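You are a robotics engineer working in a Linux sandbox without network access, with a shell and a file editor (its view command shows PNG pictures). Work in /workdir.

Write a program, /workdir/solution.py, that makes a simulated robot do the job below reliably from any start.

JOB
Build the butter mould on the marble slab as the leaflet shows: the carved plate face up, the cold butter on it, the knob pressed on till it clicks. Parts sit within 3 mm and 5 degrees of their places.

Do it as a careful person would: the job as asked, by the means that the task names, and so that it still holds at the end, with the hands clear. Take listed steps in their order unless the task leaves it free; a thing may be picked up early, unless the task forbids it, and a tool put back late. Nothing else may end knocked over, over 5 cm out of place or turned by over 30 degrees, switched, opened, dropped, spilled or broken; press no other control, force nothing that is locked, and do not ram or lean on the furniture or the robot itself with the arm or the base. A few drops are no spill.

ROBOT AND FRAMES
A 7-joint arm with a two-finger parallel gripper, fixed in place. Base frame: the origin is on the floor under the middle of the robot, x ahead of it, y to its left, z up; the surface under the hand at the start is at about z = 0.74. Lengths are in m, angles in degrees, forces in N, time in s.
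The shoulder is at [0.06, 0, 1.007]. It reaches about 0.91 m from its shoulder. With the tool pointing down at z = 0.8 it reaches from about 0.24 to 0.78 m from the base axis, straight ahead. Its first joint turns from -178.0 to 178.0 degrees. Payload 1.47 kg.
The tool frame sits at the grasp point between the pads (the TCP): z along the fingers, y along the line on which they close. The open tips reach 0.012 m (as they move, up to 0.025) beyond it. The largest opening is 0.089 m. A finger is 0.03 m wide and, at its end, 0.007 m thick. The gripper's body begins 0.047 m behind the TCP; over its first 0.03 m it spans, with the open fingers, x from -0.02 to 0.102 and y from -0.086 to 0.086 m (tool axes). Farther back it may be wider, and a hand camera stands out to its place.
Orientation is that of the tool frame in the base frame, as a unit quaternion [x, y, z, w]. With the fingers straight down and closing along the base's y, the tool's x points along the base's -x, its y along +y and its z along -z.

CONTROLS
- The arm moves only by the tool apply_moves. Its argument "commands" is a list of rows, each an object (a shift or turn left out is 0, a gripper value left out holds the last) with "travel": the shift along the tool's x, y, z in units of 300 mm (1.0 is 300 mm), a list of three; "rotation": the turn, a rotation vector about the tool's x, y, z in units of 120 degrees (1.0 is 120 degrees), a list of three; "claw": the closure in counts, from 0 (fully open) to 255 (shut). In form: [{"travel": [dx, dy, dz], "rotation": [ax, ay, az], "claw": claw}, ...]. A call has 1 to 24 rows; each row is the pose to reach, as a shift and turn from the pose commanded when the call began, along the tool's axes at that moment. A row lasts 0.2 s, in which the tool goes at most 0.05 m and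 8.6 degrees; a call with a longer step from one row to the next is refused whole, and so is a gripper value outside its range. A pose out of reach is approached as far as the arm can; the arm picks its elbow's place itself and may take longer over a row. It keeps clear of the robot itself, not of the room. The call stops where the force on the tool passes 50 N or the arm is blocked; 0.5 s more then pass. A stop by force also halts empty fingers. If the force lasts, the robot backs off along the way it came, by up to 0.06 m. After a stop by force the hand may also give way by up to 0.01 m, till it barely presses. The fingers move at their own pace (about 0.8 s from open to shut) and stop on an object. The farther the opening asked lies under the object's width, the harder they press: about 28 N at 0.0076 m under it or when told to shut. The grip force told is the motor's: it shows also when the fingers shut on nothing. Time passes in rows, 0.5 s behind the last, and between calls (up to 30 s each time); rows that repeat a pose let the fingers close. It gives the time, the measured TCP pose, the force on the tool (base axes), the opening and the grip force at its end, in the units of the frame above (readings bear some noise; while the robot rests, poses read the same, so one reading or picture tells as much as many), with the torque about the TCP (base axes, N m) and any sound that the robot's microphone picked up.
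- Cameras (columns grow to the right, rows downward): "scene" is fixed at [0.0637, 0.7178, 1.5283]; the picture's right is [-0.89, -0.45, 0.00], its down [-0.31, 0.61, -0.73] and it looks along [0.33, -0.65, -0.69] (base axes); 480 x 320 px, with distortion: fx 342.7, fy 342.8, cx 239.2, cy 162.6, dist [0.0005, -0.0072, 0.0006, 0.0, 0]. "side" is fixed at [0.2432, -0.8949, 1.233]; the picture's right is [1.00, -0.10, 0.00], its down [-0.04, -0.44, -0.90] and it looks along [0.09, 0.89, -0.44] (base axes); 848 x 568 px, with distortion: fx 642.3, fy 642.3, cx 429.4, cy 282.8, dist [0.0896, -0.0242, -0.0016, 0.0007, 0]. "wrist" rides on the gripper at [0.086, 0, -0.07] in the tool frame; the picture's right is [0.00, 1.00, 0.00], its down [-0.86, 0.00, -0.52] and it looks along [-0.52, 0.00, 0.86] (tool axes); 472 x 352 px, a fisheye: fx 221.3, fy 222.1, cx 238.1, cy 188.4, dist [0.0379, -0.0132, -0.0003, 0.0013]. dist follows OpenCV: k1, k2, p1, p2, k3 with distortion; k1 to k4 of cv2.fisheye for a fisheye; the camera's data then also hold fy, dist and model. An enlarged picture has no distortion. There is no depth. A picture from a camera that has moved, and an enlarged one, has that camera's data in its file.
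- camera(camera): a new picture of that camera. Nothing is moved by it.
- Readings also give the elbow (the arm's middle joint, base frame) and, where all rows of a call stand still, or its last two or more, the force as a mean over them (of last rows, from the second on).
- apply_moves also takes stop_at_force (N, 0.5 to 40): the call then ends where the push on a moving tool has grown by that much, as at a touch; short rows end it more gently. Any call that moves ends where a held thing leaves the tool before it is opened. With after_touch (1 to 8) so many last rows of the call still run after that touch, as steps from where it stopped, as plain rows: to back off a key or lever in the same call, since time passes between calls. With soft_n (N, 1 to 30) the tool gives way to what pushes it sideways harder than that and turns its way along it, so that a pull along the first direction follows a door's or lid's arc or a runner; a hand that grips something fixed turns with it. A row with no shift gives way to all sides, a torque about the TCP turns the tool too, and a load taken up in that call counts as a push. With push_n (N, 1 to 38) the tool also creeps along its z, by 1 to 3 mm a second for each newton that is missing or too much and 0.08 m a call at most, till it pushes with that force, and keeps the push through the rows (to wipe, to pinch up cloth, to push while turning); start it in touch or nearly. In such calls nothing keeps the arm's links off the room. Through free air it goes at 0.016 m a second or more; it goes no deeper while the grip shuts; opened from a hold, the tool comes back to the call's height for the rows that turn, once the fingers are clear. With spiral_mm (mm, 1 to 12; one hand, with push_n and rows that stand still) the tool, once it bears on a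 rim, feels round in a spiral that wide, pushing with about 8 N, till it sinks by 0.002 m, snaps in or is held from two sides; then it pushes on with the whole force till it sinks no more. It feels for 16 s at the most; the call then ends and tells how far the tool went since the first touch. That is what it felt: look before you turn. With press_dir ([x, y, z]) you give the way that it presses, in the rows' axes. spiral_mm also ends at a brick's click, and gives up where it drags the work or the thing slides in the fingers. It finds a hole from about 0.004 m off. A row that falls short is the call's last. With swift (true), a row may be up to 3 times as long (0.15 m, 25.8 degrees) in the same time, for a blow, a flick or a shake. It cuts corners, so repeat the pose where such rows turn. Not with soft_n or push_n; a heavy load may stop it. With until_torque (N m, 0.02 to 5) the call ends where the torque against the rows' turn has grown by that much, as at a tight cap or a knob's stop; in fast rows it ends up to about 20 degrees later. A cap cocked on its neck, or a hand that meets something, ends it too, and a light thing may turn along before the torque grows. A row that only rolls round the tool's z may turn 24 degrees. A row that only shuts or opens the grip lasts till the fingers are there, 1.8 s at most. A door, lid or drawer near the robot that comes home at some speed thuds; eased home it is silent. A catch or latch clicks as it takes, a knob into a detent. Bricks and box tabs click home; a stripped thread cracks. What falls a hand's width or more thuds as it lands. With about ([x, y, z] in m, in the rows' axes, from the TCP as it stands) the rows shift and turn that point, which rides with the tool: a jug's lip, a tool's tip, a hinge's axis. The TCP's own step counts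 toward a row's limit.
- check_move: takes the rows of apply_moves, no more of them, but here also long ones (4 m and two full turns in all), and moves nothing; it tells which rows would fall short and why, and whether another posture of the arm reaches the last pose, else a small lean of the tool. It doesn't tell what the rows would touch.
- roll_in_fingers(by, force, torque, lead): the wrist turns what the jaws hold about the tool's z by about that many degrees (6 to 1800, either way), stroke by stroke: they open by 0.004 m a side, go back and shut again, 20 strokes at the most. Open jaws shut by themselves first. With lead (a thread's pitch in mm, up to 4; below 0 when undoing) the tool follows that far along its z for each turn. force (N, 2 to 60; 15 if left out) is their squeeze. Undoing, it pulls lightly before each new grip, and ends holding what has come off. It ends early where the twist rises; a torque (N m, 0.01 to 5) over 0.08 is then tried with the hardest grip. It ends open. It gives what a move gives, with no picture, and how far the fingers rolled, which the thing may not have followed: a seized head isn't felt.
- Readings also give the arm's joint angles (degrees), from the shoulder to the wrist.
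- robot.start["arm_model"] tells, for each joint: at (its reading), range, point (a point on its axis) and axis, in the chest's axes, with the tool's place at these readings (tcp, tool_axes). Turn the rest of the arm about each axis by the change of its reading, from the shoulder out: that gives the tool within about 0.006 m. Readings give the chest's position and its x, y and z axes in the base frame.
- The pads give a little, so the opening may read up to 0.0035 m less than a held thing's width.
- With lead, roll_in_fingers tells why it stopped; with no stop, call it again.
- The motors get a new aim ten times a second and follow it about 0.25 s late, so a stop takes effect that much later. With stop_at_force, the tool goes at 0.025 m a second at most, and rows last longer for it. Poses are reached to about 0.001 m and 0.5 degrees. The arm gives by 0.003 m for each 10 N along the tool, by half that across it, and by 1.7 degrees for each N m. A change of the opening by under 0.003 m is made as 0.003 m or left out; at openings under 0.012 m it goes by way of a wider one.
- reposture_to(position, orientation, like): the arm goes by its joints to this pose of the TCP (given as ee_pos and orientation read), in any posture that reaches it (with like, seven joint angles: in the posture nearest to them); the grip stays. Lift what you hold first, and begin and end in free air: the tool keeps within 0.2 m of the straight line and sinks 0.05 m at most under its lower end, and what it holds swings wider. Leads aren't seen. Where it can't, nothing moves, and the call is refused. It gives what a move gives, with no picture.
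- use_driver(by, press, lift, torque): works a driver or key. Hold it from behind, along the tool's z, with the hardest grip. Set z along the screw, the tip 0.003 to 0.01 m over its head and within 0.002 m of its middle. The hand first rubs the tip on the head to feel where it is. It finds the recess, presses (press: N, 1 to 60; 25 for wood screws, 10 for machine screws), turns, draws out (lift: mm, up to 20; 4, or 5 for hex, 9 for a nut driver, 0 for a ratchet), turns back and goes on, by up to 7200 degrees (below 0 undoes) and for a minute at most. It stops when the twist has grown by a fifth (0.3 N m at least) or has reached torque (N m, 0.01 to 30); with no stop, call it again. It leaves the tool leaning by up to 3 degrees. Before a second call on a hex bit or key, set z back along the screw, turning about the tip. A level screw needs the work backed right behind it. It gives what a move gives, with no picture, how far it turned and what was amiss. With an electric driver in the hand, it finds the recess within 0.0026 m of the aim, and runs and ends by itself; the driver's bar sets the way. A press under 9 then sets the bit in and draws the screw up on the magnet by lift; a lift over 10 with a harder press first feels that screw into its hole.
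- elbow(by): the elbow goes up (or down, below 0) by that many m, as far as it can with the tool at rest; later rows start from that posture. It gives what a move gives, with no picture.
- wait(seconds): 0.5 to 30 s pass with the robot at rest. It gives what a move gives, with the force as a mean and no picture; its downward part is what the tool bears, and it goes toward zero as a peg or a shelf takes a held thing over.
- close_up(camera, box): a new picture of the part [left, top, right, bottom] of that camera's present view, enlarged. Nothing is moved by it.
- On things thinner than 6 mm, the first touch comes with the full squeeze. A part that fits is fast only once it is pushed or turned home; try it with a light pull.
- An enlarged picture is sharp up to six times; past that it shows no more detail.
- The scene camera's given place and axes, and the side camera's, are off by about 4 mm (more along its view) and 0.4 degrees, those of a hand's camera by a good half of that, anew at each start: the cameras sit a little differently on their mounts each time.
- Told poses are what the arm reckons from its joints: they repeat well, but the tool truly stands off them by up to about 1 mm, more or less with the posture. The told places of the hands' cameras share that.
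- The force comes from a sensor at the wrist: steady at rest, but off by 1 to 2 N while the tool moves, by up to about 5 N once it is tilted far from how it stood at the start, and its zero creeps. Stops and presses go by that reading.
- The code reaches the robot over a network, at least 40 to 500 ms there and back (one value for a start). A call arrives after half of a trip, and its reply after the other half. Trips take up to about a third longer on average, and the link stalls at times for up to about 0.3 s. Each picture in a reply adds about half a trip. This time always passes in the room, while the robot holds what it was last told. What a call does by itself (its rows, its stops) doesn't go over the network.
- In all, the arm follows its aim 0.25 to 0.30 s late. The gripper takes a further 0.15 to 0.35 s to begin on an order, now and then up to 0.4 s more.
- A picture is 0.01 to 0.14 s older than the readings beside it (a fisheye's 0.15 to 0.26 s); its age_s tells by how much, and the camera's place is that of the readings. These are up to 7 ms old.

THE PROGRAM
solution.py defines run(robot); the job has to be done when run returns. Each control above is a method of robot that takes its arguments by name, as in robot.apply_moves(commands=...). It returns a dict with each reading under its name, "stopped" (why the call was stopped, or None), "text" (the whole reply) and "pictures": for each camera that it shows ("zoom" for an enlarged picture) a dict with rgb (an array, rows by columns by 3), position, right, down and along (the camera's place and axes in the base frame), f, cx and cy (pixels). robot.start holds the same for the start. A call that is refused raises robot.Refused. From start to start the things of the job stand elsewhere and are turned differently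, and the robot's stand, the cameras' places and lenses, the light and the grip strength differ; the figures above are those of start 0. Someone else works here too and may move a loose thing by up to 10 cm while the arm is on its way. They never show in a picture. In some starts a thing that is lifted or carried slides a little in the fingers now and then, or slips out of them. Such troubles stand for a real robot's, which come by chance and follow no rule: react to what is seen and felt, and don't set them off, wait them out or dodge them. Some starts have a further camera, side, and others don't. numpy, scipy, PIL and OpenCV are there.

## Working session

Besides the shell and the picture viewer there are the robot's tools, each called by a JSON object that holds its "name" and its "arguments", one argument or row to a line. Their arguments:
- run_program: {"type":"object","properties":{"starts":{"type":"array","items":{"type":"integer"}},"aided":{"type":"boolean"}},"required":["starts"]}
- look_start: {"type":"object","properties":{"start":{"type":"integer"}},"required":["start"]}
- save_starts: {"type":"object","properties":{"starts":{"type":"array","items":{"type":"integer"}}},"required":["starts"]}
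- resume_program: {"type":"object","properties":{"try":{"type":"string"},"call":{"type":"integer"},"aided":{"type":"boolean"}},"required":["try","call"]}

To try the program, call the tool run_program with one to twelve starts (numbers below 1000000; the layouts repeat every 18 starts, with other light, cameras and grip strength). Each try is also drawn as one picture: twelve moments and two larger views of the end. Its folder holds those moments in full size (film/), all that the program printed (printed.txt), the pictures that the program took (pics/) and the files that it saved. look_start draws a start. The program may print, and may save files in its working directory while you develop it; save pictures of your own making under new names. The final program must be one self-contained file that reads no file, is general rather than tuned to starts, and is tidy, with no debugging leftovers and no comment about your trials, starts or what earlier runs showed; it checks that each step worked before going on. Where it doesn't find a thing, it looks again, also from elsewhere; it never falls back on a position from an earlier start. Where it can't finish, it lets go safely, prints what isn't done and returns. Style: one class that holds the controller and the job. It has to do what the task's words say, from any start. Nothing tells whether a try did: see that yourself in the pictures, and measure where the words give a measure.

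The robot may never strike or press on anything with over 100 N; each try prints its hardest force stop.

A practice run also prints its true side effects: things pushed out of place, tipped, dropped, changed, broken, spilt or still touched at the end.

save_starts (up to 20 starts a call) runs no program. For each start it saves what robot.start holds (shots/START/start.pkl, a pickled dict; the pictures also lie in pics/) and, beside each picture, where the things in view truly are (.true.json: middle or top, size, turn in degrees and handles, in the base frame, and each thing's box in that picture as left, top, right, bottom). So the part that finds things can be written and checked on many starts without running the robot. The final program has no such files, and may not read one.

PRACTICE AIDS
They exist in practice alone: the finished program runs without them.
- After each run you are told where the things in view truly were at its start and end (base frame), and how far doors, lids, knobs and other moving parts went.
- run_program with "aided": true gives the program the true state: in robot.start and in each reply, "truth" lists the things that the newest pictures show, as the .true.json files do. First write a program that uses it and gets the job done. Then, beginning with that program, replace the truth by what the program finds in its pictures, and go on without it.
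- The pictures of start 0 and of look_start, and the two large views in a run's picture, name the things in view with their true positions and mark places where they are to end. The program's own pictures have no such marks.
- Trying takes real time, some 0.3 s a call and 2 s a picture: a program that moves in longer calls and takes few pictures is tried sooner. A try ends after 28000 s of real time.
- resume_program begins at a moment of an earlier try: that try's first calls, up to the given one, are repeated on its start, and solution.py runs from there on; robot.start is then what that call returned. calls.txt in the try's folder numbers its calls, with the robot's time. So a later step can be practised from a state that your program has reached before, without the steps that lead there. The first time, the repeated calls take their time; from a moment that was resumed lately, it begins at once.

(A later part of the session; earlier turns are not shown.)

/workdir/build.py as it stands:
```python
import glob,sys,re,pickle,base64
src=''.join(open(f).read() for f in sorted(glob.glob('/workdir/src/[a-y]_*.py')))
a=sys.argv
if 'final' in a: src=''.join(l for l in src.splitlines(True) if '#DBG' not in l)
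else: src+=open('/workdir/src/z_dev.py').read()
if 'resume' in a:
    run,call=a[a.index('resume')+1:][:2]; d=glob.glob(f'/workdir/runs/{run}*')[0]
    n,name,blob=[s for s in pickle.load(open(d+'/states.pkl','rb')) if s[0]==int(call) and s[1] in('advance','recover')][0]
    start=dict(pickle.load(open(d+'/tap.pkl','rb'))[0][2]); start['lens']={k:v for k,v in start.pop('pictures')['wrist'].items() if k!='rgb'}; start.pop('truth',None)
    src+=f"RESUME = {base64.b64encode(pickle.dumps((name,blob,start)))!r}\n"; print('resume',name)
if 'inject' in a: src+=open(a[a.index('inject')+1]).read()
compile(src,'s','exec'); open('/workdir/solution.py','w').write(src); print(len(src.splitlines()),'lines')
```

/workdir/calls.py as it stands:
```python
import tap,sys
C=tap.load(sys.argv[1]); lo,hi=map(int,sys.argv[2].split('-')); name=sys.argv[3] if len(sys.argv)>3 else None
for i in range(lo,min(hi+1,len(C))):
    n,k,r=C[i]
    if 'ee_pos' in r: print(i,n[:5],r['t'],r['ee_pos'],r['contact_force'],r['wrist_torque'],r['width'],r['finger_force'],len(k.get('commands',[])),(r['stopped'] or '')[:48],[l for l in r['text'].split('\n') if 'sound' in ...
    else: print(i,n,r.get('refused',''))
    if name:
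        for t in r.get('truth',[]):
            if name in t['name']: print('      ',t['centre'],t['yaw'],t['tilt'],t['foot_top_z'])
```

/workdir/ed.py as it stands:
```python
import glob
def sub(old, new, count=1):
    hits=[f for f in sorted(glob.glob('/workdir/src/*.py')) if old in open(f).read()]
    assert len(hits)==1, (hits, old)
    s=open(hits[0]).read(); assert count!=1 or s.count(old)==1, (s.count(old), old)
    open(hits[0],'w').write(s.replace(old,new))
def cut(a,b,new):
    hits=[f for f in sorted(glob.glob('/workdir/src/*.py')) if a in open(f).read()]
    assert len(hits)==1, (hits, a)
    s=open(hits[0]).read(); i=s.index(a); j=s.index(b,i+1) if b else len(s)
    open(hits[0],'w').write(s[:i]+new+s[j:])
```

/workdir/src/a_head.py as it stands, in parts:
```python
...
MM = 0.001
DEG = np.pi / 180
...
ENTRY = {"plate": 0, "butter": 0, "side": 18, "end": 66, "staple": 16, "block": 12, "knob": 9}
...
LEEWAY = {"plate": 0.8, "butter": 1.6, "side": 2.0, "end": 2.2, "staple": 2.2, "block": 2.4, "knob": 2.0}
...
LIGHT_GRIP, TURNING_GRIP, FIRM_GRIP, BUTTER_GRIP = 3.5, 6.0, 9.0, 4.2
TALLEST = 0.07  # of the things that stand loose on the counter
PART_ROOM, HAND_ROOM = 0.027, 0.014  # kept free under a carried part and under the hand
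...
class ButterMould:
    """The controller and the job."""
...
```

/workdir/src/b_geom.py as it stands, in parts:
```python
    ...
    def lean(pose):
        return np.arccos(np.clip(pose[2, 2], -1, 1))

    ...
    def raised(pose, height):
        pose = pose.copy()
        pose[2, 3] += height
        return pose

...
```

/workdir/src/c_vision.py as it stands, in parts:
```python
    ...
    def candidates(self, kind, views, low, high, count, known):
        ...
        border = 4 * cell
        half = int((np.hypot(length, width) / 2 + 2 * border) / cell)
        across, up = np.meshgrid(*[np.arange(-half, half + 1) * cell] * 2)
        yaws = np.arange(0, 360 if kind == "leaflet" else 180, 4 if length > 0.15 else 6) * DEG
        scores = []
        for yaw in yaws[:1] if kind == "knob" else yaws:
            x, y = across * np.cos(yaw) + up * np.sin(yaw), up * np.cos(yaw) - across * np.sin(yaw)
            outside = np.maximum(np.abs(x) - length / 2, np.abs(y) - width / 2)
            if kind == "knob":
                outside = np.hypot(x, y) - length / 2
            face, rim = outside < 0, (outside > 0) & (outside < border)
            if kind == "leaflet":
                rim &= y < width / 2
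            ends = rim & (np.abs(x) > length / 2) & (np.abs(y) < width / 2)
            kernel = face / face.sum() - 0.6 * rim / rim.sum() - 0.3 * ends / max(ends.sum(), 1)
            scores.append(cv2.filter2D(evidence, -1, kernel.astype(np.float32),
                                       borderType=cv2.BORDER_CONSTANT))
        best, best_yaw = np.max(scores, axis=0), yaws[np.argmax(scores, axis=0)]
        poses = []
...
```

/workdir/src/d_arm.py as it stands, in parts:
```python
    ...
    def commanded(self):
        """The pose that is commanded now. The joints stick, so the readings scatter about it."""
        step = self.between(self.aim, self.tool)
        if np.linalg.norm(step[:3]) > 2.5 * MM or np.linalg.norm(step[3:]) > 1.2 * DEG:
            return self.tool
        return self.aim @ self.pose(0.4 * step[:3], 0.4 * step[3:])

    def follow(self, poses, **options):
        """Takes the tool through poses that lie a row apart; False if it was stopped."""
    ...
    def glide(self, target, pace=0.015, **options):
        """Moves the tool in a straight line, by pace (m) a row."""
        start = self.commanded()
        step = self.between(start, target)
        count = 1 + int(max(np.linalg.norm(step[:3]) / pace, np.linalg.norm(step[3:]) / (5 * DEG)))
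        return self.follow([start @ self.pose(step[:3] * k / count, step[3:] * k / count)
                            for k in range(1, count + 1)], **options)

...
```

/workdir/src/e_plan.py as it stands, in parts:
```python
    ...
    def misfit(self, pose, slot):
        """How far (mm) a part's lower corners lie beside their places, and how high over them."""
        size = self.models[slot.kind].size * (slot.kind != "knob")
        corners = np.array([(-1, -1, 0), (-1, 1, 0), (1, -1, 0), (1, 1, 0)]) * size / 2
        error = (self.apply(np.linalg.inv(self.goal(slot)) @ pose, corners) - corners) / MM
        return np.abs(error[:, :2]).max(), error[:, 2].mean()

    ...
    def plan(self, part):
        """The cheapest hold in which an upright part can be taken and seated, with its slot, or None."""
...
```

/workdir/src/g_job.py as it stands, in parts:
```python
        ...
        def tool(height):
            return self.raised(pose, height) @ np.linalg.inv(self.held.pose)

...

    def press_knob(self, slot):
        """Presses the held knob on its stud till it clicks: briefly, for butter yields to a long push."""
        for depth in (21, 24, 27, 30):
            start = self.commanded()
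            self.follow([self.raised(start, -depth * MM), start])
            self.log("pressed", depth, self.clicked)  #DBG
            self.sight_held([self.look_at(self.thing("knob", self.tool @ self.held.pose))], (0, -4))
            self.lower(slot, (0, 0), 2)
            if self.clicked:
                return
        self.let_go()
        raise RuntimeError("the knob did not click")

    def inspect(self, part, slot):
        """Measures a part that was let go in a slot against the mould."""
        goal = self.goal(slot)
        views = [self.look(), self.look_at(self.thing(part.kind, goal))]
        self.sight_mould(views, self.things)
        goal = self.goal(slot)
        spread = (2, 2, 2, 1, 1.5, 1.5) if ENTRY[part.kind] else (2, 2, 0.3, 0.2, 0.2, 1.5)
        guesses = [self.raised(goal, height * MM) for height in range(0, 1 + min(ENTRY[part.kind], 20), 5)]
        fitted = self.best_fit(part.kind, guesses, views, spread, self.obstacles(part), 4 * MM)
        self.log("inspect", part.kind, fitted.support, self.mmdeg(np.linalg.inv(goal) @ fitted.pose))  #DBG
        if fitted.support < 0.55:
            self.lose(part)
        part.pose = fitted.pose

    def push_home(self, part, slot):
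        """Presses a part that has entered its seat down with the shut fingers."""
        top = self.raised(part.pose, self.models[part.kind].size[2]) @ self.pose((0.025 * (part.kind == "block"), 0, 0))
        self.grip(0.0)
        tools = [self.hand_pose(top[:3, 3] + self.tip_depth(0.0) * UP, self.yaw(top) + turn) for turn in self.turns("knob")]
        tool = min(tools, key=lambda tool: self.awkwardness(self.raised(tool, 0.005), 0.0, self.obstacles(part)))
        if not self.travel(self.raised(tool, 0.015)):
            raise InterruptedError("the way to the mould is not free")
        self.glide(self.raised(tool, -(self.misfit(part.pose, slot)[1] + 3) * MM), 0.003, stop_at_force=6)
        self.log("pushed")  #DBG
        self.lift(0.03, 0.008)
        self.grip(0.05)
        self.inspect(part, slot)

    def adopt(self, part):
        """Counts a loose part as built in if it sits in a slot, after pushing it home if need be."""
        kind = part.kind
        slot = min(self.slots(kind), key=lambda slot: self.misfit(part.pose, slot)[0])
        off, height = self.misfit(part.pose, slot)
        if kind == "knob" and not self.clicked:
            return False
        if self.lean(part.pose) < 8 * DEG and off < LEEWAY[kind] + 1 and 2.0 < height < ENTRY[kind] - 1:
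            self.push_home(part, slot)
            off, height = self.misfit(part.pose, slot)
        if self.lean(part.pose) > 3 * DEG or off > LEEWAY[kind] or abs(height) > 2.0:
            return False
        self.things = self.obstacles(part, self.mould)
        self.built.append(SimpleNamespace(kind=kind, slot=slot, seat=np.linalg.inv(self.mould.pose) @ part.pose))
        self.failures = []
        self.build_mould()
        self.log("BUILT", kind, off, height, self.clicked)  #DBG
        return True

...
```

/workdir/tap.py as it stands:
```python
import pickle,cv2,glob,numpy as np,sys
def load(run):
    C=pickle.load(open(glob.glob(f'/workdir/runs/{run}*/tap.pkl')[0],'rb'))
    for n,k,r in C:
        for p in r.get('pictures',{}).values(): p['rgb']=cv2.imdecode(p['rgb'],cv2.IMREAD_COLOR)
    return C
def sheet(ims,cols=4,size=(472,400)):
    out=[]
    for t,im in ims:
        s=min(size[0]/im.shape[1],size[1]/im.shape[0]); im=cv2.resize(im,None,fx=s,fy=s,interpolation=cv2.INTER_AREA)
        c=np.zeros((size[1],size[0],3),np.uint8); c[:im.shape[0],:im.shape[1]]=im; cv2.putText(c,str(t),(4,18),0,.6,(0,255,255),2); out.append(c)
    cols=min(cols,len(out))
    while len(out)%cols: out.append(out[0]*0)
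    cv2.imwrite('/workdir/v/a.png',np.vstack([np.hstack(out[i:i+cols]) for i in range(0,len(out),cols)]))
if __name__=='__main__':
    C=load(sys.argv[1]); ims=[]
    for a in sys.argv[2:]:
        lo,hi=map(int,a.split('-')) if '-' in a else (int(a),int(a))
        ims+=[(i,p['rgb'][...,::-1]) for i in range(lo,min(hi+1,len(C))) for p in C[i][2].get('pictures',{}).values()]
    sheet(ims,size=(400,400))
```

{"name": "run_program", "arguments": {
  "starts": [61,62,63,64,65,66,67,68,69,70,71,59],
  "aided": true
}}

```text
start 61: the program ran to its end; ended at 505 s after 345 calls; force stops 0; side effects: none; picture: runs/030_start61/film.png
truly, at the start (base frame, m): marble slab middle [0.434, 0.1, 0.761], turned -20.0 degrees; grooved side middle [0.321, 0.317, 0.773], turned -57.0 degrees; end board middle [0.505, 0.412, 0.773], turned -101.0 degrees; brass staple middle [0.514, -0.279, 0.756], turned -147.0 degrees; grooved side middle [0.447, 0.363, 0.773], turned -90.0 degrees; end board middle [0.529, 0.313, 0.773], turned -60.0 degrees; brass staple middle [0.269, -0.189, 0.752], turned 27.0 degrees; carved plate middle [0.394, -0.125, 0.746], turned -104.0 degrees; cold butter middle [0.305, -0.349, 0.766], turned 68.0 degrees; pressing block middle [0.626, -0.223, 0.756], turned 67.0 degrees; wooden knob middle [0.606, -0.075, 0.757], turned 177.0 degrees; staple rest middle [0.465, -0.296, 0.751], turned -105.0 degrees; butter tile middle [0.359, -0.282, 0.743], turned -94.0 degrees
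truly, at the end (base frame, m): marble slab middle [0.434, 0.1, 0.761], turned -20.0 degrees; grooved side middle [0.447, 0.133, 0.797], turned -20.0 degrees; end board middle [0.491, 0.08, 0.797], turned 159.0 degrees; brass staple middle [0.509, 0.072, 0.826], turned -20.0 degrees; grooved side middle [0.423, 0.067, 0.797], turned 159.0 degrees; end board middle [0.379, 0.12, 0.797], turned -21.0 degrees; brass staple middle [0.363, 0.127, 0.826], turned 160.0 degrees; carved plate middle [0.435, 0.1, 0.77], turned -21.0 degrees; cold butter middle [0.435, 0.1, 0.797], turned 159.0 degrees; pressing block middle [0.436, 0.099, 0.834], turned 159.0 degrees; wooden knob middle [0.436, 0.099, 0.859], turned -173.0 degrees; butter tile middle [0.359, -0.282, 0.743], turned -94.0 degrees; leaflet middle [0.751, 0.227, 0.873], turned -86.0 degrees; staple rest middle [0.465, -0.296, 0.751], turned -105.0 degrees
The butter mould is built.

start 62: the program ran to its end; ended at 664 s after 425 calls; force stops 0; side effects: none; picture: runs/030_start62/film.png
truly, at the start (base frame, m): marble slab middle [0.472, 0.066, 0.761], turned -169.0 degrees; grooved side middle [0.392, 0.374, 0.773], turned -107.0 degrees; end board middle [0.6, 0.347, 0.773], turned -89.0 degrees; brass staple middle [0.51, -0.214, 0.752], turned -149.0 degrees; grooved side middle [0.466, 0.295, 0.773], turned -91.0 degrees; end board middle [0.524, 0.2, 0.773], turned -89.0 degrees; brass staple middle [0.545, -0.084, 0.752], turned -127.0 degrees; carved plate middle [0.609, -0.321, 0.746], turned -95.0 degrees; cold butter middle [0.305, -0.169, 0.761], turned -90.0 degrees; pressing block middle [0.429, -0.102, 0.756], turned 8.0 degrees; wooden knob middle [0.422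, -0.505, 0.757], turned 174.0 degrees
truly, at the end (base frame, m): marble slab middle [0.472, 0.066, 0.761], turned -169.0 degrees; grooved side middle [0.479, 0.032, 0.797], turned -170.0 degrees; end board middle [0.415, 0.056, 0.797], turned -169.0 degrees; brass staple middle [0.397, 0.053, 0.826], turned -169.0 degrees; grooved side middle [0.466, 0.101, 0.797], turned 10.0 degrees; end board middle [0.531, 0.077, 0.797], turned -169.0 degrees; brass staple middle [0.549, 0.08, 0.826], turned -169.0 degrees; carved plate middle [0.473, 0.066, 0.77], turned 11.0 degrees; cold butter middle [0.473, 0.066, 0.797], turned 11.0 degrees; pressing block middle [0.473, 0.066, 0.834], turned 11.0 degrees; wooden knob middle [0.473, 0.066, 0.859], turned -116.0 degrees; leaflet middle [0.807, -0.071, 0.873], turned -91.0 degrees; staple rest middle [0.51, -0.36, 0.751], turned -90.0 degrees
Looking again: the block has moved.
Looking again: the block is not where it was.
The butter mould is built.

start 63: the program ran to its end; ended at 500 s after 318 calls; force stops 0; side effects: none; picture: runs/030_start63/film.png
truly, at the start (base frame, m): marble slab middle [0.381, 0.091, 0.761], turned -84.0 degrees; grooved side middle [0.48, 0.465, 0.773], turned 77.0 degrees; end board middle [0.568, 0.427, 0.773], turned -68.0 degrees; brass staple middle [0.698, -0.274, 0.752], turned 136.0 degrees; grooved side middle [0.658, 0.367, 0.773], turned 89.0 degrees; end board middle [0.514, 0.295, 0.773], turned -86.0 degrees; brass staple middle [0.43, -0.38, 0.752], turned -47.0 degrees; carved plate middle [0.603, -0.066, 0.746], turned -165.0 degrees; cold butter middle [0.315, -0.285, 0.765], turned -175.0 degrees; pressing block middle [0.537,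 0.185, 0.756], turned -114.0 degrees; wooden knob middle [0.403, -0.175, 0.757], turned -177.0 degrees
truly, at the end (base frame, m): marble slab middle [0.381, 0.091, 0.761], turned -84.0 degrees; grooved side middle [0.416, 0.094, 0.797], turned -85.0 degrees; end board middle [0.375, 0.15, 0.797], turned -84.0 degrees; brass staple middle [0.388, 0.013, 0.826], turned 96.0 degrees; grooved side middle [0.346, 0.088, 0.797], turned 95.0 degrees; end board middle [0.386, 0.032, 0.797], turned -85.0 degrees; brass staple middle [0.373, 0.169, 0.826], turned 95.0 degrees; carved plate middle [0.381, 0.092, 0.77], turned -85.0 degrees; cold butter middle [0.382, 0.091, 0.797], turned -84.0 degrees; pressing block middle [0.381, 0.091, 0.834], turned -85.0 degrees; wooden knob middle [0.381, 0.091, 0.859], turned -141.0 degrees; staple rest middle [0.51, -0.26, 0.751], turned -90.0 degrees; butter tile middle [0.389, -0.3, 0.743], turned -89.0 degrees
The butter mould is built.

start 64: the program ran to its end; ended at 456 s after 292 calls; force stops 0; side effects: bm butter broken; picture: runs/030_start64/film.png
truly, at the start (base frame, m): marble slab middle [0.591, -0.147, 0.761], turned -84.0 degrees; grooved side middle [0.419, 0.275, 0.773], turned 116.0 degrees; end board middle [0.718, 0.221, 0.773], turned -100.0 degrees; brass staple middle [0.666, -0.362, 0.752], turned -13.0 degrees; grooved side middle [0.515, 0.219, 0.773], turned -99.0 degrees; end board middle [0.585, 0.179, 0.773], turned -103.0 degrees; brass staple middle [0.556, -0.534, 0.752], turned 10.0 degrees; carved plate middle [0.375, -0.282, 0.746], turned -84.0 degrees; cold butter middle [0.421, -0.127, 0.761], turned 121.0 degrees; pressing block middle [0.357, -0.492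, 0.756], turned -91.0 degrees; wooden knob middle [0.401, 0.034, 0.757], turned 165.0 degrees; butter tile middle [0.44, -0.42, 0.743], turned -90.0 degrees; staple rest middle [0.56, -0.41, 0.751], turned -90.0 degrees
truly, at the end (base frame, m): marble slab middle [0.591, -0.147, 0.761], turned -84.0 degrees; grooved side middle [0.556, -0.151, 0.797], turned 96.0 degrees; end board middle [0.597, -0.207, 0.797], turned -84.0 degrees; brass staple middle [0.6, -0.225, 0.826], turned 97.0 degrees; grooved side middle [0.626, -0.144, 0.797], turned -84.0 degrees; end board middle [0.584, -0.088, 0.797], turned -84.0 degrees; brass staple middle [0.583, -0.07, 0.826], turned 96.0 degrees; carved plate middle [0.591, -0.147, 0.77], turned -83.0 degrees; cold butter middle [0.594, -0.147, 0.795], turned 96.0 degrees; pressing block middle [0.59, -0.147, 0.83], turned -84.0 degrees; wooden knob middle [0.59, -0.148, 0.856], turned 141.0 degrees; leaflet middle [0.861, -0.035, 0.873], turned -95.0 degrees; staple rest middle [0.56, -0.41, 0.751], turned -90.0 degrees; butter tile middle [0.44, -0.42, 0.743], turned -90.0 degrees
Not done: knob (the knob did not click).

start 65: the program ran to its end; ended at 520 s after 304 calls; force stops 0; side effects: none; picture: runs/030_start65/film.png
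truly, at the start (base frame, m): marble slab middle [0.535, -0.033, 0.761], turned 85.0 degrees; grooved side middle [0.404, 0.099, 0.773], turned -85.0 degrees; end board middle [0.512, 0.239, 0.773], turned -60.0 degrees; brass staple middle [0.303, -0.38, 0.752], turned 121.0 degrees; grooved side middle [0.444, 0.367, 0.773], turned -143.0 degrees; end board middle [0.586, 0.177, 0.773], turned -104.0 degrees; brass staple middle [0.334, -0.112, 0.752], turned 57.0 degrees; carved plate middle [0.347, -0.261, 0.746], turned 70.0 degrees; cold butter middle [0.487, -0.533, 0.761], turned 14.0 degrees; pressing block middle [0.514, -0.263, 0.756], turned -61.0 degrees; wooden knob middle [0.621, -0.22, 0.757], turned -105.0 degrees; butter tile middle [0.39, -0.42, 0.743], turned -90.0 degrees; staple rest middle [0.51, -0.41, 0.751], turned -90.0 degrees
truly, at the end (base frame, m): marble slab middle [0.535, -0.033, 0.761], turned 85.0 degrees; grooved side middle [0.569, -0.035, 0.797], turned -95.0 degrees; end board middle [0.529, -0.092, 0.797], turned -95.0 degrees; brass staple middle [0.527, -0.111, 0.826], turned 86.0 degrees; grooved side middle [0.499, -0.03, 0.797], turned 85.0 degrees; end board middle [0.54, 0.026, 0.797], turned -95.0 degrees; brass staple middle [0.541, 0.045, 0.826], turned 85.0 degrees; carved plate middle [0.535, -0.033, 0.77], turned 85.0 degrees; cold butter middle [0.535, -0.032, 0.797], turned 85.0 degrees; pressing block middle [0.534, -0.032, 0.834], turned -95.0 degrees; wooden knob middle [0.534, -0.032, 0.859], turned -79.0 degrees; leaflet middle [0.811, -0.022, 0.873], turned -85.0 degrees
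The butter mould is built.

start 66: the program ran to its end; ended at 535 s after 320 calls; force stops 0; side effects: none; picture: runs/030_start66/film.png
truly, at the start (base frame, m): marble slab middle [0.409, 0.113, 0.761], turned -120.0 degrees; grooved side middle [0.328, 0.4, 0.773], turned -127.0 degrees; end board middle [0.539, 0.435, 0.773], turned -56.0 degrees; brass staple middle [0.627, -0.151, 0.752], turned -66.0 degrees; grooved side middle [0.415, 0.38, 0.773], turned -90.0 degrees; end board middle [0.575, 0.341, 0.773], turned -63.0 degrees; brass staple middle [0.7, -0.247, 0.752], turned -8.0 degrees; carved plate middle [0.307, -0.126, 0.746], turned -144.0 degrees; cold butter middle [0.27, -0.331, 0.764], turned -63.0 degrees; pressing block middle [0.437, -0.131, 0.756], turned -110.0 degrees; wooden knob middle [0.543, -0.133, 0.757], turned -57.0 degrees
truly, at the end (base frame, m): marble slab middle [0.409, 0.113, 0.761], turned -120.0 degrees; grooved side middle [0.379, 0.131, 0.797], turned 60.0 degrees; end board middle [0.379, 0.062, 0.797], turned -120.0 degrees; brass staple middle [0.37, 0.045, 0.826], turned 60.0 degrees; grooved side middle [0.44, 0.095, 0.797], turned -120.0 degrees; end board middle [0.438, 0.165, 0.797], turned -120.0 degrees; brass staple middle [0.448, 0.18, 0.826], turned 60.0 degrees; carved plate middle [0.41, 0.113, 0.77], turned -120.0 degrees; cold butter middle [0.41, 0.112, 0.797], turned 60.0 degrees; pressing block middle [0.41, 0.113, 0.834], turned -121.0 degrees; wooden knob middle [0.41, 0.113, 0.859], turned -28.0 degrees; leaflet middle [0.737, 0.109, 0.873], turned -89.0 degrees; staple rest middle [0.46, -0.26, 0.751], turned -90.0 degrees; butter tile middle [0.34,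 -0.27, 0.743], turned -90.0 degrees
Looking again: the block is not where it was.
The butter mould is built.

start 67: the program ran to its end; ended at 613 s after 405 calls; force stops 0; side effects: none; picture: runs/030_start67/film.png
truly, at the start (base frame, m): marble slab middle [0.544, 0.106, 0.761], turned -166.0 degrees; grooved side middle [0.55, 0.393, 0.773], turned -52.0 degrees; end board middle [0.653, 0.308, 0.773], turned -127.0 degrees; brass staple middle [0.591, -0.065, 0.752], turned 110.0 degrees; grooved side middle [0.43, 0.325, 0.773], turned -68.0 degrees; end board middle [0.683, 0.253, 0.773], turned -84.0 degrees; brass staple middle [0.632, -0.259, 0.752], turned 1.0 degrees; carved plate middle [0.437, -0.126, 0.746], turned 168.0 degrees; cold butter middle [0.447, -0.282, 0.767], turned -12.0 degrees; pressing block middle [0.701, -0.198, 0.756], turned 86.0 degrees; wooden knob middle [0.582, -0.169, 0.757], turned -141.0 degrees
truly, at the end (base frame, m): marble slab middle [0.544, 0.106, 0.761], turned -166.0 degrees; grooved side middle [0.536, 0.14, 0.797], turned 15.0 degrees; end board middle [0.487, 0.091, 0.797], turned -166.0 degrees; brass staple middle [0.62, 0.126, 0.826], turned -166.0 degrees; grooved side middle [0.553, 0.072, 0.797], turned -165.0 degrees; end board middle [0.602, 0.121, 0.797], turned -166.0 degrees; brass staple middle [0.469, 0.087, 0.826], turned 14.0 degrees; carved plate middle [0.544, 0.106, 0.77], turned -166.0 degrees; cold butter middle [0.545, 0.106, 0.797], turned 15.0 degrees; pressing block middle [0.546, 0.106, 0.834], turned -166.0 degrees; wooden knob middle [0.546, 0.106, 0.859], turned -97.0 degrees; butter tile middle [0.492, -0.271, 0.743], turned -87.0 degrees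; leaflet middle [0.913, 0.052, 0.873], turned -89.0 degrees
Looking again: the staple does not go in.
The butter mould is built.

start 68: the program ran to its end; ended at 833 s after 478 calls; force stops 0; side effects: none; picture: runs/030_start68/film.png
truly, at the start (base frame, m): marble slab middle [0.43, 0.0, 0.761], turned -90.0 degrees; grooved side middle [0.415, 0.326, 0.773], turned -93.0 degrees; end board middle [0.564, 0.285, 0.773], turned -122.0 degrees; brass staple middle [0.295, -0.158, 0.752], turned 96.0 degrees; grooved side middle [0.281, 0.081, 0.773], turned 111.0 degrees; end board middle [0.497, 0.212, 0.773], turned -90.0 degrees; brass staple middle [0.571, -0.1, 0.752], turned 4.0 degrees; carved plate middle [0.521, -0.22, 0.746], turned -64.0 degrees; cold butter middle [0.291, -0.382, 0.767], turned -108.0 degrees; pressing block middle [0.668, -0.344, 0.756], turned -88.0 degrees; wooden knob middle [0.558, 0.097, 0.757], turned 57.0 degrees; leaflet middle [0.723, 0.029, 0.873], turned -90.0 degrees; staple rest middle [0.46, -0.36, 0.751], turned -90.0 degrees; butter tile middle [0.343, -0.361, 0.743], turned -118.0 degrees
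truly, at the end (base frame, m): marble slab middle [0.43, 0.0, 0.761], turned -90.0 degrees; grooved side middle [0.465, 0.0, 0.797], turned -90.0 degrees; end board middle [0.429, -0.059, 0.797], turned -90.0 degrees; brass staple middle [0.43, -0.078, 0.826], turned -90.0 degrees; grooved side middle [0.395, 0.0, 0.797], turned 90.0 degrees; end board middle [0.429, 0.059, 0.797], turned -90.0 degrees; brass staple middle [0.43, 0.077, 0.826], turned 90.0 degrees; carved plate middle [0.43, 0.0, 0.77], turned -90.0 degrees; cold butter middle [0.431, 0.001, 0.797], turned -90.0 degrees; pressing block middle [0.429, -0.001, 0.834], turned -90.0 degrees; wooden knob middle [0.429, -0.001, 0.859], turned 57.0 degrees; leaflet middle [0.723, 0.029, 0.873], turned -90.0 degrees
Looking again: the side slipped out of the fingers.
Looking again: the side slipped out of the fingers.
Looking again: the staple is not where it was.
The butter mould is built.

start 69: the program ran to its end; ended at 874 s after 554 calls; force stops 0; side effects: none; picture: runs/030_start69/film.png
truly, at the start (base frame, m): marble slab middle [0.525, 0.043, 0.761], turned 76.0 degrees; grooved side middle [0.434, 0.31, 0.773], turned 60.0 degrees; end board middle [0.648, 0.274, 0.773], turned -122.0 degrees; brass staple middle [0.302, -0.243, 0.752], turned 150.0 degrees; grooved side middle [0.323, 0.291, 0.773], turned 101.0 degrees; end board middle [0.625, 0.219, 0.773], turned -93.0 degrees; brass staple middle [0.646, -0.243, 0.752], turned 172.0 degrees; carved plate middle [0.323, -0.108, 0.746], turned -79.0 degrees; cold butter middle [0.396, -0.327, 0.766], turned -116.0 degrees; pressing block middle [0.4, -0.17, 0.756], turned -89.0 degrees; wooden knob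 middle [0.34, 0.014, 0.757], turned 45.0 degrees
truly, at the end (base frame, m): marble slab middle [0.525, 0.043, 0.761], turned 76.0 degrees; grooved side middle [0.559, 0.034, 0.797], turned -104.0 degrees; end board middle [0.51, -0.014, 0.797], turned -105.0 degrees; brass staple middle [0.506, -0.033, 0.826], turned 75.0 degrees; grooved side middle [0.491, 0.052, 0.797], turned 76.0 degrees; end board middle [0.54, 0.101, 0.797], turned -105.0 degrees; brass staple middle [0.545, 0.118, 0.826], turned -105.0 degrees; carved plate middle [0.525, 0.044, 0.77], turned -104.0 degrees; cold butter middle [0.526, 0.044, 0.797], turned -104.0 degrees; pressing block middle [0.525, 0.044, 0.834], turned -104.0 degrees; wooden knob middle [0.525, 0.044, 0.859], turned 61.0 degrees; leaflet middle [0.808, -0.08, 0.873], turned -94.0 degrees
Looking again: the staple is not where it was.
Looking again: the staple slipped out of the fingers.
Looking again: the block slipped out of the fingers.
The butter mould is built.

start 70: the program ran to its end; ended at 604 s after 360 calls; force stops 0; side effects: none; picture: runs/030_start70/film.png
truly, at the start (base frame, m): marble slab middle [0.52, 0.062, 0.761], turned -167.0 degrees; grooved side middle [0.402, 0.35, 0.773], turned -169.0 degrees; end board middle [0.603, 0.435, 0.773], turned -124.0 degrees; brass staple middle [0.318, -0.004, 0.752], turned -56.0 degrees; grooved side middle [0.341, 0.158, 0.773], turned -87.0 degrees; end board middle [0.563, 0.335, 0.773], turned -100.0 degrees; brass staple middle [0.617, -0.36, 0.752], turned 136.0 degrees; carved plate middle [0.353, -0.147, 0.746], turned -33.0 degrees; cold butter middle [0.368, -0.306, 0.766], turned -135.0 degrees; pressing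 block middle [0.461, -0.14, 0.756], turned -97.0 degrees; wooden knob middle [0.598, -0.087, 0.757], turned -7.0 degrees; butter tile middle [0.419, -0.315, 0.743], turned -82.0 degrees; staple rest middle [0.51, -0.26, 0.751], turned -90.0 degrees
truly, at the end (base frame, m): marble slab middle [0.52, 0.062, 0.761], turned -167.0 degrees; grooved side middle [0.529, 0.029, 0.797], turned -167.0 degrees; end board middle [0.463, 0.05, 0.797], turned -167.0 degrees; brass staple middle [0.444, 0.045, 0.826], turned 13.0 degrees; grooved side middle [0.513, 0.097, 0.797], turned 13.0 degrees; end board middle [0.579, 0.076, 0.797], turned -167.0 degrees; brass staple middle [0.596, 0.08, 0.826], turned -168.0 degrees; carved plate middle [0.52, 0.062, 0.77], turned 13.0 degrees; cold butter middle [0.52, 0.062, 0.797], turned -167.0 degrees; pressing block middle [0.522, 0.062, 0.834], turned 13.0 degrees; wooden knob middle [0.522, 0.062, 0.859], turned 6.0 degrees; staple rest middle [0.51, -0.26, 0.751], turned -90.0 degrees; leaflet middle [0.82, 0.059, 0.873], turned -78.0 degrees; butter tile middle [0.419, -0.315, 0.743], turned -82.0 degrees
Looking again: the end slipped out of the fingers.
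The butter mould is built.

start 71: the program ran to its end; ended at 612 s after 411 calls; force stops 0; side effects: none; picture: runs/030_start71/film.png
truly, at the start (base frame, m): marble slab middle [0.426, 0.035, 0.761], turned -8.0 degrees; grooved side middle [0.339, 0.285, 0.773], turned -103.0 degrees; end board middle [0.435, 0.368, 0.773], turned -108.0 degrees; brass staple middle [0.499, -0.444, 0.752], turned -126.0 degrees; grooved side middle [0.716, 0.259, 0.773], turned 125.0 degrees; end board middle [0.54, 0.239, 0.773], turned -100.0 degrees; brass staple middle [0.583, -0.455, 0.752], turned 11.0 degrees; carved plate middle [0.388, -0.164, 0.746], turned 137.0 degrees; cold butter middle [0.344, -0.422, 0.767], turned 149.0 degrees; pressing block middle [0.58, -0.171, 0.756], turned -76.0 degrees; wooden knob middle [0.483, -0.136, 0.757], turned 126.0 degrees; leaflet middle [0.773, -0.124, 0.873], turned -89.0 degrees; staple rest middle [0.51, -0.36, 0.751], turned -90.0 degrees
truly, at the end (base frame, m): marble slab middle [0.426, 0.035, 0.761], turned -8.0 degrees; grooved side middle [0.421, 0.0, 0.797], turned 172.0 degrees; end board middle [0.485, 0.027, 0.797], turned 172.0 degrees; brass staple middle [0.349, 0.045, 0.826], turned -8.0 degrees; grooved side middle [0.431, 0.069, 0.797], turned -8.0 degrees; end board middle [0.367, 0.044, 0.797], turned 172.0 degrees; brass staple middle [0.503, 0.023, 0.826], turned -8.0 degrees; carved plate middle [0.426, 0.035, 0.77], turned 172.0 degrees; cold butter middle [0.426, 0.036, 0.797], turned 172.0 degrees; pressing block middle [0.427, 0.034, 0.834], turned -8.0 degrees; wooden knob middle [0.427, 0.034, 0.859], turned 149.0 degrees
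Looking again: the staple does not go in.
The butter mould is built.

start 59: the program ran to its end; ended at 781 s after 414 calls; force stops 0; side effects: none; picture: runs/030_start59/film.png
truly, at the start (base frame, m): marble slab middle [0.55, 0.002, 0.761], turned -111.0 degrees; grooved side middle [0.367, 0.014, 0.773], turned 97.0 degrees; end board middle [0.589, 0.299, 0.773], turned -83.0 degrees; brass staple middle [0.473, -0.49, 0.756], turned -175.0 degrees; grooved side middle [0.431, 0.216, 0.773], turned 20.0 degrees; end board middle [0.591, 0.194, 0.773], turned -101.0 degrees; brass staple middle [0.676, -0.298, 0.752], turned 99.0 degrees; carved plate middle [0.477, -0.278, 0.746], turned 41.0 degrees; cold butter middle [0.351, -0.453, 0.761], turned 88.0 degrees; pressing block middle [0.756, -0.376, 0.756], turned -178.0 degrees; wooden knob middle [0.607, -0.202, 0.757], turned -143.0 degrees; butter tile middle [0.452, -0.441, 0.743], turned -81.0 degrees; staple rest middle [0.56, -0.41, 0.751], turned -90.0 degrees
truly, at the end (base frame, m): marble slab middle [0.55, 0.002, 0.761], turned -111.0 degrees; grooved side middle [0.517, 0.015, 0.797], turned 69.0 degrees; end board middle [0.529, -0.054, 0.797], turned -111.0 degrees; brass staple middle [0.578, 0.075, 0.826], turned -111.0 degrees; grooved side middle [0.583, -0.01, 0.797], turned -111.0 degrees; end board middle [0.571, 0.058, 0.797], turned -111.0 degrees; brass staple middle [0.523, -0.07, 0.826], turned 69.0 degrees; carved plate middle [0.55, 0.003, 0.77], turned 69.0 degrees; cold butter middle [0.551, 0.003, 0.797], turned 69.0 degrees; pressing block middle [0.55, 0.001, 0.834], turned -111.0 degrees; wooden knob middle [0.55, 0.001, 0.859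], turned -113.0 degrees; leaflet middle [0.871, -0.103, 0.873], turned -86.0 degrees; staple rest middle [0.56, -0.41, 0.751], turned -90.0 degrees
Looking again: the staple does not go in.
Looking again: the knob is not where it was.
The butter mould is built.
```

```bash
cd /workdir; grep -v "review \|elbow" runs/030_start64/log.txt | awk '/PLAN block/{p=1} p' | cut -c1-150; python3 calls.py 030_start64 255-292 "ing" | cut -c1-170 | grep -v "^[0-9]* c" | head -70
```

```text
 231 PLAN block 0.063 [-0.00 -0.00 36.62 0.00 180.00 0.00] 0.068 0 0
 237 refit block 0.937 [-1.43 0.47 -0.25 0.01 -0.02 0.16]
 239 refit block 0.927 [-0.59 -0.40 -0.14 -0.01 -0.10 -0.06]
 243 grip 49.9 8.1
 244 held 0.911 [0.08 -0.30 -0.99 0.04 0.06 -0.20]
 249 held 0.875 [0.77 0.13 -0.10 0.13 -0.75 0.31]
 249 mould 0.85 [-0.24 0.54 0.08 -0.04 -0.03 0.09]
 252 stopped stopped in row 6: the force on the tool changed by [0.5904, -0.1473, 0.8554] [0.6, 0.2, 0.3]
 252 lowered -1.5 0.636 0.615 [0.6, 0.2, 0.3]
 256 mould 0.843 [-0.13 0.02 -0.51 -0.05 0.01 0.13]
 256 inspect block 0.92 [-0.21 0.66 0.58 0.16 -0.39 -0.35]
 256 BUILT block 0.968 0.58 False
 256 PLAN knob 0.00356 [-0.00 0.00 29.75 173.87 46.59 0.00] 0.052 0 240
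 262 refit knob 0.851 [0.61 -0.99 0.07 -0.00 0.00 -0.00]
 264 refit knob 0.826 [0.05 0.15 0.15 -0.00 0.00 -0.00]
 268 grip 33.1 5.4
 269 held 0.792 [-0.64 0.52 -1.02 -0.11 -0.05 -0.00]
 274 held 0.872 [-0.31 -0.11 0.57 -0.49 0.45 0.00]
 274 mould 0.819 [0.32 -0.44 -0.26 0.01 -0.02 -0.25]
 277 stopped stopped in row 5: the force on the tool changed by [0.5906, -0.1481, 0.8736] [0.4, 0.6, 0.6]
 277 lowered -2.5 0.426 2.52 [0.4, 0.6, 0.6]
 278 pressed 21 False
 279 held 0.81 [-0.17 -0.05 3.13 -0.29 0.94 0.00]
 280 stopped stopped in row 3: the force on the tool changed by [0.5912, -0.1484, 0.8707] [0.5, 0.5, -0.1]
 280 lowered -0.5 0.57 2.76 [0.5, 0.5, -0.1]
 281 pressed 24 False
 282 held 0.793 [-0.57 -0.56 3.30 -0.25 0.18 -0.00]
 283 stopped stopped in row 2: the force on the tool changed by [0.5917, -0.1475, 0.8677] [0.5, 0.5, 0.4]
 283 lowered 3 0.141 3.06 [0.5, 0.5, 0.4]
 284 pressed 27 False
 285 held 0.814 [-0.44 0.14 0.14 -0.20 0.60 0.00]
 286 lowered 3.5 0.633 3.59 [0.6, 0.5, -0.2]
 287 pressed 30 False
 288 held 0.846 [0.08 0.02 0.17 -0.11 0.36 -0.00]
 289 lowered 3.5 0.108 3.14 [0.9, 0.7, -0.1]
cpu 46
       [0.59, -0.148, 0.834] -84.0 0 [0.818, 0.851]
       [0.59, -0.148, 0.834] -84.0 0 [0.818, 0.851]
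257 apply 409.4 [0.4842, -0.1542, 0.9768] [0.5, 0.5, -0.1] [-0.1, 0.08, 0.0] 0.0583 0.1 7  []
       [0.59, -0.148, 0.834] -84.0 0 [0.818, 0.851]
       [0.59, -0.148, 0.834] -84.0 0 [0.818, 0.851]
259 apply 410.9 [0.4843, -0.1542, 0.9767] [0.7, 0.4, 0.0] [-0.08, 0.11, 0.0] 0.0525 0.2 2  []
       [0.59, -0.148, 0.834] -84.0 0 [0.818, 0.851]
260 apply 415.7 [0.401, 0.036, 0.8458] [0.9, 0.8, -0.2] [-0.13, 0.14, 0.0] 0.0525 0.0 20  []
       [0.59, -0.148, 0.834] -84.0 0 [0.818, 0.851]
261 apply 416.7 [0.4009, 0.0359, 0.8403] [0.8, 0.6, 0.2] [-0.11, 0.13, 0.0] 0.0525 0.0 2  []
       [0.59, -0.148, 0.834] -84.0 0 [0.818, 0.851]
       [0.59, -0.148, 0.834] -84.0 0 [0.818, 0.851]
263 apply 419.0 [0.4006, 0.0352, 0.8062] [0.3, 0.8, 0.1] [-0.14, 0.05, 0.0] 0.0525 0.0 4  []
       [0.59, -0.148, 0.834] -84.0 0 [0.818, 0.851]
       [0.59, -0.148, 0.834] -84.0 0 [0.818, 0.851]
265 apply 420.2 [0.4021, 0.0348, 0.8063] [0.5, 0.9, -0.1] [-0.15, 0.08, 0.0] 0.0525 0.1 2  []
       [0.59, -0.148, 0.834] -84.0 0 [0.818, 0.851]
266 apply 423.0 [0.402, 0.035, 0.7702] [0.6, 0.5, -0.1] [-0.09, 0.09, 0.0] 0.0525 0.0 11  []
       [0.59, -0.148, 0.834] -84.0 0 [0.818, 0.851]
267 apply 424.5 [0.4018, 0.0352, 0.7704] [0.6, 0.7, 0.2] [-0.13, 0.09, 0.0] 0.0365 0.1 2  []
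       [0.59, -0.148, 0.834] -84.0 0 [0.818, 0.851]
268 apply 425.9 [0.4018, 0.0352, 0.7704] [0.6, 0.7, 0.1] [-0.13, 0.1, 0.0] 0.0331 5.4 2  []
       [0.59, -0.148, 0.834] -84.0 0 [0.818, 0.851]
       [0.59, -0.148, 0.834] -84.0 0 [0.818, 0.851]
270 apply 427.6 [0.4013, 0.0352, 0.7848] [0.7, 0.5, 0.1] [-0.09, 0.1, -0.01] 0.0331 5.0 5  []
       [0.59, -0.148, 0.834] -84.0 0 [0.818, 0.851]
271 apply 432.5 [0.5904, -0.1476, 0.9079] [0.6, 0.1, -0.2] [-0.04, 0.08, 0.0] 0.0331 4.6 20  []
       [0.59, -0.148, 0.834] -84.0 0 [0.818, 0.851]
272 apply 433.5 [0.5901, -0.148, 0.9081] [0.8, 0.5, -0.2] [-0.1, 0.11, -0.01] 0.0331 4.7 2  []
       [0.59, -0.148, 0.834] -84.0 0 [0.818, 0.851]
       [0.59, -0.148, 0.834] -84.0 0 [0.818, 0.851]
       [0.59, -0.148, 0.834] -84.0 0 [0.818, 0.851]
275 apply 435.9 [0.5901, -0.1479, 0.9079] [0.5, 0.5, -0.1] [-0.1, 0.07, 0.01] 0.0325 14.4 2  []
       [0.59, -0.148, 0.834] -84.0 0 [0.818, 0.851]
276 apply 437.8 [0.5905, -0.1481, 0.8845] [0.9, 0.7, 0.1] [-0.12, 0.14, 0.0] 0.0325 14.5 6  []
       [0.59, -0.148, 0.834] -84.0 0 [0.818, 0.851]
277 apply 439.3 [0.5906, -0.1481, 0.8736] [0.4, 0.6, 0.6] [-0.1, 0.08, 0.0] 0.0325 14.0 5 stopped in row 5: the force on the tool changed  []
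       [0.59, -0.148, 0.834] -84.0 0 [0.818, 0.851]
278 apply 440.5 [0.5902, -0.1483, 0.8733] [0.7, 0.4, -0.3] [-0.06, 0.09, -0.01] 0.0325 13.8 3  []
       [0.589, -0.148, 0.834] -84.0 0 [0.818, 0.851]
       [0.589, -0.148, 0.834] -84.0 0 [0.818, 0.851]
280 apply 441.9 [0.5912, -0.1484, 0.8707] [0.5, 0.5, -0.1] [-0.09, 0.09, 0.0] 0.0325 14.1 3 stopped in row 3: the force on the tool changed  []
       [0.59, -0.148, 0.834] -84.0 0 [0.818, 0.851]
281 apply 443.7 [0.5908, -0.1479, 0.8704] [0.9, 0.5, 0.2] [-0.08, 0.1, -0.01] 0.0325 14.3 3  []
       [0.59, -0.148, 0.834] -84.0 0 [0.818, 0.851]
       [0.59, -0.148, 0.834] -84.0 0 [0.818, 0.851]
283 apply 445.2 [0.5917, -0.1475, 0.8677] [0.5, 0.5, 0.4] [-0.09, 0.1, 0.0] 0.0325 14.5 2 stopped in row 2: the force on the tool changed  []
       [0.59, -0.148, 0.834] -84.0 0 [0.818, 0.851]
284 apply 446.4 [0.591, -0.1473, 0.8671] [0.7, 0.5, -0.3] [-0.08, 0.11, -0.01] 0.0325 14.1 3  []
       [0.59, -0.147, 0.832] -84.0 0 [0.815, 0.848]
       [0.59, -0.147, 0.832] -84.0 0 [0.815, 0.848]
286 apply 447.6 [0.5914, -0.1484, 0.8681] [0.6, 0.5, -0.2] [-0.09, 0.1, -0.01] 0.0325 14.3 2  []
       [0.59, -0.148, 0.832] -84.0 0 [0.816, 0.849]
287 apply 448.9 [0.5914, -0.1479, 0.8674] [0.8, 0.5, 0.1] [-0.1, 0.13, -0.01] 0.0325 14.1 3  []
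       [0.59, -0.147, 0.83] -84.0 0 [0.813, 0.846]
       [0.59, -0.147, 0.83] -84.0 0 [0.813, 0.846]
289 apply 450.1 [0.5913, -0.1477, 0.8675] [0.9, 0.7, -0.1] [-0.12, 0.14, -0.01] 0.0325 14.1 2  []
       [0.59, -0.147, 0.83] -84.0 0 [0.814, 0.847]
290 apply 451.6 [0.5913, -0.1478, 0.8675] [0.8, 1.0, 0.0] [-0.17, 0.13, -0.02] 0.042 0.0 2  []
       [0.59, -0.147, 0.83] -84.0 0 [0.814, 0.847]
291 apply 453.8 [0.588, -0.1483, 0.9242] [0.5, 0.6, 0.0] [-0.11, 0.08, -0.01] 0.042 0.1 8  []
       [0.59, -0.147, 0.83] -84.0 0 [0.814, 0.847]
292 apply 455.8 [0.5883, -0.148, 1.004] [0.3, 0.4, -0.2] [-0.07, 0.06, -0.01] 0.042 0.0 7  []
       [0.59, -0.147, 0.83] -84.0 0 [0.814, 0.847]
```

```bash
cd /workdir; for d in runs/030_*; do echo $d $(awk '/PLAN knob/{p=1} p' $d/log.txt | grep -A1 "pressed" | grep -v "^--" | cut -c6-60 | tr '\n' '|') $(awk '/PLAN knob/{p=1} p' $d/log.txt | grep " grip " | tail -1); done; ls runs; ls *.py
```

```text
runs/030_start59 pressed 21 True|held 0.847 [0.09 0.66 1.85 1.42 -0.20 0.00]| 390 grip 33.1 7.7
runs/030_start61 pressed 21 True|held 0.753 [-0.26 0.14 2.41 -0.09 1.42 0.00]| 321 grip 33.5 7.8
runs/030_start62 pressed 21 True|held 0.721 [-0.05 0.42 4.31 0.82 0.39 -0.00]| 401 grip 33.1 8
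runs/030_start63 pressed 21 True|held 0.824 [-0.90 -0.04 3.05 0.79 1.58 0.00]| 294 grip 33.2 8
runs/030_start64 pressed 21 False|held 0.81 [-0.17 -0.05 3.13 -0.29 0.94 0.00]|pressed 24 False|held 0.793 [-0.57 -0.56 3.30 -0.25 0.18 -0.00]|pressed 27 False|held 0.814 [-0.44 0.14 0.14 -0.20 0.60 0.00]|pressed 30 False|held 0.846 [0.08 0.02 0.17 -0.11 0.36 -0.00]| 268 grip 33.1 5.4
runs/030_start65 pressed 21 True|held 0.742 [-1.07 0.05 2.69 1.18 2.46 -0.01]| 280 grip 33.7 8.3
runs/030_start66 pressed 21 True|held 0.837 [-0.65 0.32 2.87 0.06 0.47 0.00]| 295 grip 33.5 10.8
runs/030_start67 pressed 21 True|held 0.77 [-0.08 0.44 2.09 0.51 1.27 0.00]| 382 grip 33.6 7.7
runs/030_start68 pressed 21 True|held 0.743 [-0.59 -0.15 2.71 0.47 1.21 0.00]| 450 grip 33.7 7.9
runs/030_start69 pressed 21 True|held 0.864 [-0.36 0.10 1.50 0.61 1.95 -0.00]| 531 grip 33.5 9.8
runs/030_start70 pressed 21 True|held 0.821 [-1.07 0.21 2.56 0.11 0.37 0.00]| 336 grip 33.3 7.7
runs/030_start71 pressed 21 True|held 0.72 [-0.37 0.32 2.35 0.19 0.57 -0.00]| 388 grip 33.2 7.7
002_start0
003_start0
004_start18
005_start0
006_start19
007_start36
007_start37
007_start38
007_start39
007_start40
007_start41
008_start42
008_start43
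008_start44
008_start45
008_start46
008_start47
008_start48
008_start49
008_start50
008_start51
008_start52
008_start53
009_start2
010_start2
011_start2
012_start2
013_start2
013_start54
013_start55
013_start56
013_start57
013_start58
013_start59
013_start60
014_start2
014_start54
014_start55
014_start58
014_start59
015_start56
015_start57
015_start60
016_start57
016_start58
016_start59
016_start60
017_start54
017_start55
017_start59
017_start60
018_start2
018_start54
018_start55
018_start58
018_start59
018_start60
019_start56
019_start57
020_start56
021_start56
022_start56
023_start56
024_start56
025_start56
026_start56
027_start56
028_start56
029_start54
029_start55
029_start57
029_start58
029_start59
029_start60
030_start59
030_start61
030_start62
030_start63
030_start64
030_start65
030_start66
030_start67
030_start68
030_start69
030_start70
030_start71
base.py
build.py
calls.py
data.py
e1.py
e2.py
e3.py
ed.py
exp1.py
exp2.py
exp3.py
exp4.py
exp5.py
exp6.py
exp_head.py
meas.py
mk6.py
off.py
solution.py
t1.py
t10.py
t11.py
t2.py
t20.py
t21.py
t22.py
t23.py
t3.py
t4.py
t5.py
t6.py
t7.py
t8.py
t9.py
tap.py
```

```bash
cd /workdir; cat > e4.py <<'E'
from ed import *
cut("    def press_knob(self, slot):","    def inspect(","")
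sub("""        if kind == "knob":
            self.press_knob(plan.slot)
""","")
sub("""        self.glide(self.raised(tool, -(self.misfit(part.pose, slot)[1] + 3) * MM), 0.003, stop_at_force=6)
""","""        if part.kind == "knob":
            self.press_knob(tool)
        else:
            self.glide(self.raised(tool, -(self.misfit(part.pose, slot)[1] + 3) * MM), 0.003, stop_at_force=6)
""")
sub("""    def push_home(self""",'''    def press_knob(self, tool):
        """Presses on the knob's top till it clicks: briefly, for butter yields to a long push."""
        self.glide(self.raised(tool, 3 * MM), 0.004, stop_at_force=2)
        for depth in PRESS_DEPTHS:
            if not self.clicked:
                self.glide(self.raised(self.commanded(), -8 * MM), 0.001, stop_at_force=1.5)
                start = self.commanded()
                self.follow([self.raised(start, -depth * MM), self.raised(start, 2 * MM)])
                self.log("pressed", depth, self.clicked)  #DBG
        if not self.clicked:
            raise RuntimeError("the knob did not click")

    def push_home(self''')
sub("""        if kind == "knob" and not self.clicked:
            return False
        if self.lean(part.pose) < 8 * DEG and off < LEEWAY[kind] + 1 and 2.0 < height < ENTRY[kind] - 1:
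""","""        loose = kind == "knob" and not self.clicked
        if self.lean(part.pose) < 8 * DEG and off < LEEWAY[kind] + 1 and (loose or height > 2.0) and height < ENTRY[kind] - 1:
""")
sub("""        if self.lean(part.pose) > 3 * DEG or off > LEEWAY[kind] or abs(height) > 2.0:
""","""        elif loose:
            return False
        if self.lean(part.pose) > 3 * DEG or off > LEEWAY[kind] or abs(height) > 2.0:
""")
sub("""TALLEST =""","""PRESS_DEPTHS = (12, 14, 16, 18, 20, 22)  # mm, asked of the arm for one row
TALLEST =""")
E
python3 e4.py; cat > inj1.py <<'E'

def _press(self, tool):
    self.glide(self.raised(tool, 3 * MM), 0.004, stop_at_force=2)
    for depth in range(8, 31, 2):
        self.glide(self.raised(self.commanded(), -8 * MM), 0.001, stop_at_force=1.5)
        start = self.commanded(); z=self.tool[2,3]
        self.follow([self.raised(start, -depth * MM), self.raised(start, 2 * MM)])
        self.log("pressed", depth, self.reply.get("heard"), f"touch {z:.4f} {start[2,3]:.4f}", self.reply["stopped"], self.opening, [(t['name'][:6],t['centre'][2]) for t in self.reply.get('truth',[]) if t['name'][:4] in ('wood','pres')])
ButterMould.press_knob=_press
E
python3 build.py resume 030_start64 256 inject inj1.py
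```

```text
resume advance
1876 lines
```

{"name": "resume_program", "arguments": {
  "try": "030_start64",
  "call": 256,
  "aided": true
}}

```text
start 64: the program ran to its end; ended at 503 s after 65 calls; force stops 0; side effects: none; picture: runs/031_start64/film.png
truly, at the start (base frame, m): marble slab middle [0.591, -0.147, 0.761], turned -84.0 degrees; grooved side middle [0.419, 0.275, 0.773], turned 116.0 degrees; end board middle [0.718, 0.221, 0.773], turned -100.0 degrees; brass staple middle [0.666, -0.362, 0.752], turned -13.0 degrees; grooved side middle [0.515, 0.219, 0.773], turned -99.0 degrees; end board middle [0.585, 0.179, 0.773], turned -103.0 degrees; brass staple middle [0.556, -0.534, 0.752], turned 10.0 degrees; carved plate middle [0.375, -0.282, 0.746], turned -84.0 degrees; cold butter middle [0.421, -0.127, 0.761], turned 121.0 degrees; pressing block middle [0.357, -0.492, 0.756], turned -91.0 degrees; wooden knob middle [0.401, 0.034, 0.757], turned 165.0 degrees; butter tile middle [0.44, -0.42, 0.743], turned -90.0 degrees; staple rest middle [0.56, -0.41, 0.751], turned -90.0 degrees
truly, at the end (base frame, m): marble slab middle [0.591, -0.147, 0.761], turned -84.0 degrees; grooved side middle [0.557, -0.151, 0.797], turned 96.0 degrees; end board middle [0.598, -0.207, 0.797], turned -84.0 degrees; brass staple middle [0.6, -0.225, 0.826], turned 97.0 degrees; grooved side middle [0.626, -0.144, 0.797], turned -84.0 degrees; end board middle [0.585, -0.088, 0.797], turned -84.0 degrees; brass staple middle [0.583, -0.07, 0.826], turned 96.0 degrees; carved plate middle [0.592, -0.147, 0.77], turned -83.0 degrees; cold butter middle [0.593, -0.147, 0.797], turned 96.0 degrees; pressing block middle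 [0.591, -0.148, 0.834], turned -84.0 degrees; wooden knob middle [0.591, -0.148, 0.859], turned 141.0 degrees; leaflet middle [0.861, -0.035, 0.873], turned -95.0 degrees; staple rest middle [0.56, -0.41, 0.751], turned -90.0 degrees; butter tile middle [0.44, -0.42, 0.743], turned -90.0 degrees
The butter mould is built.
```

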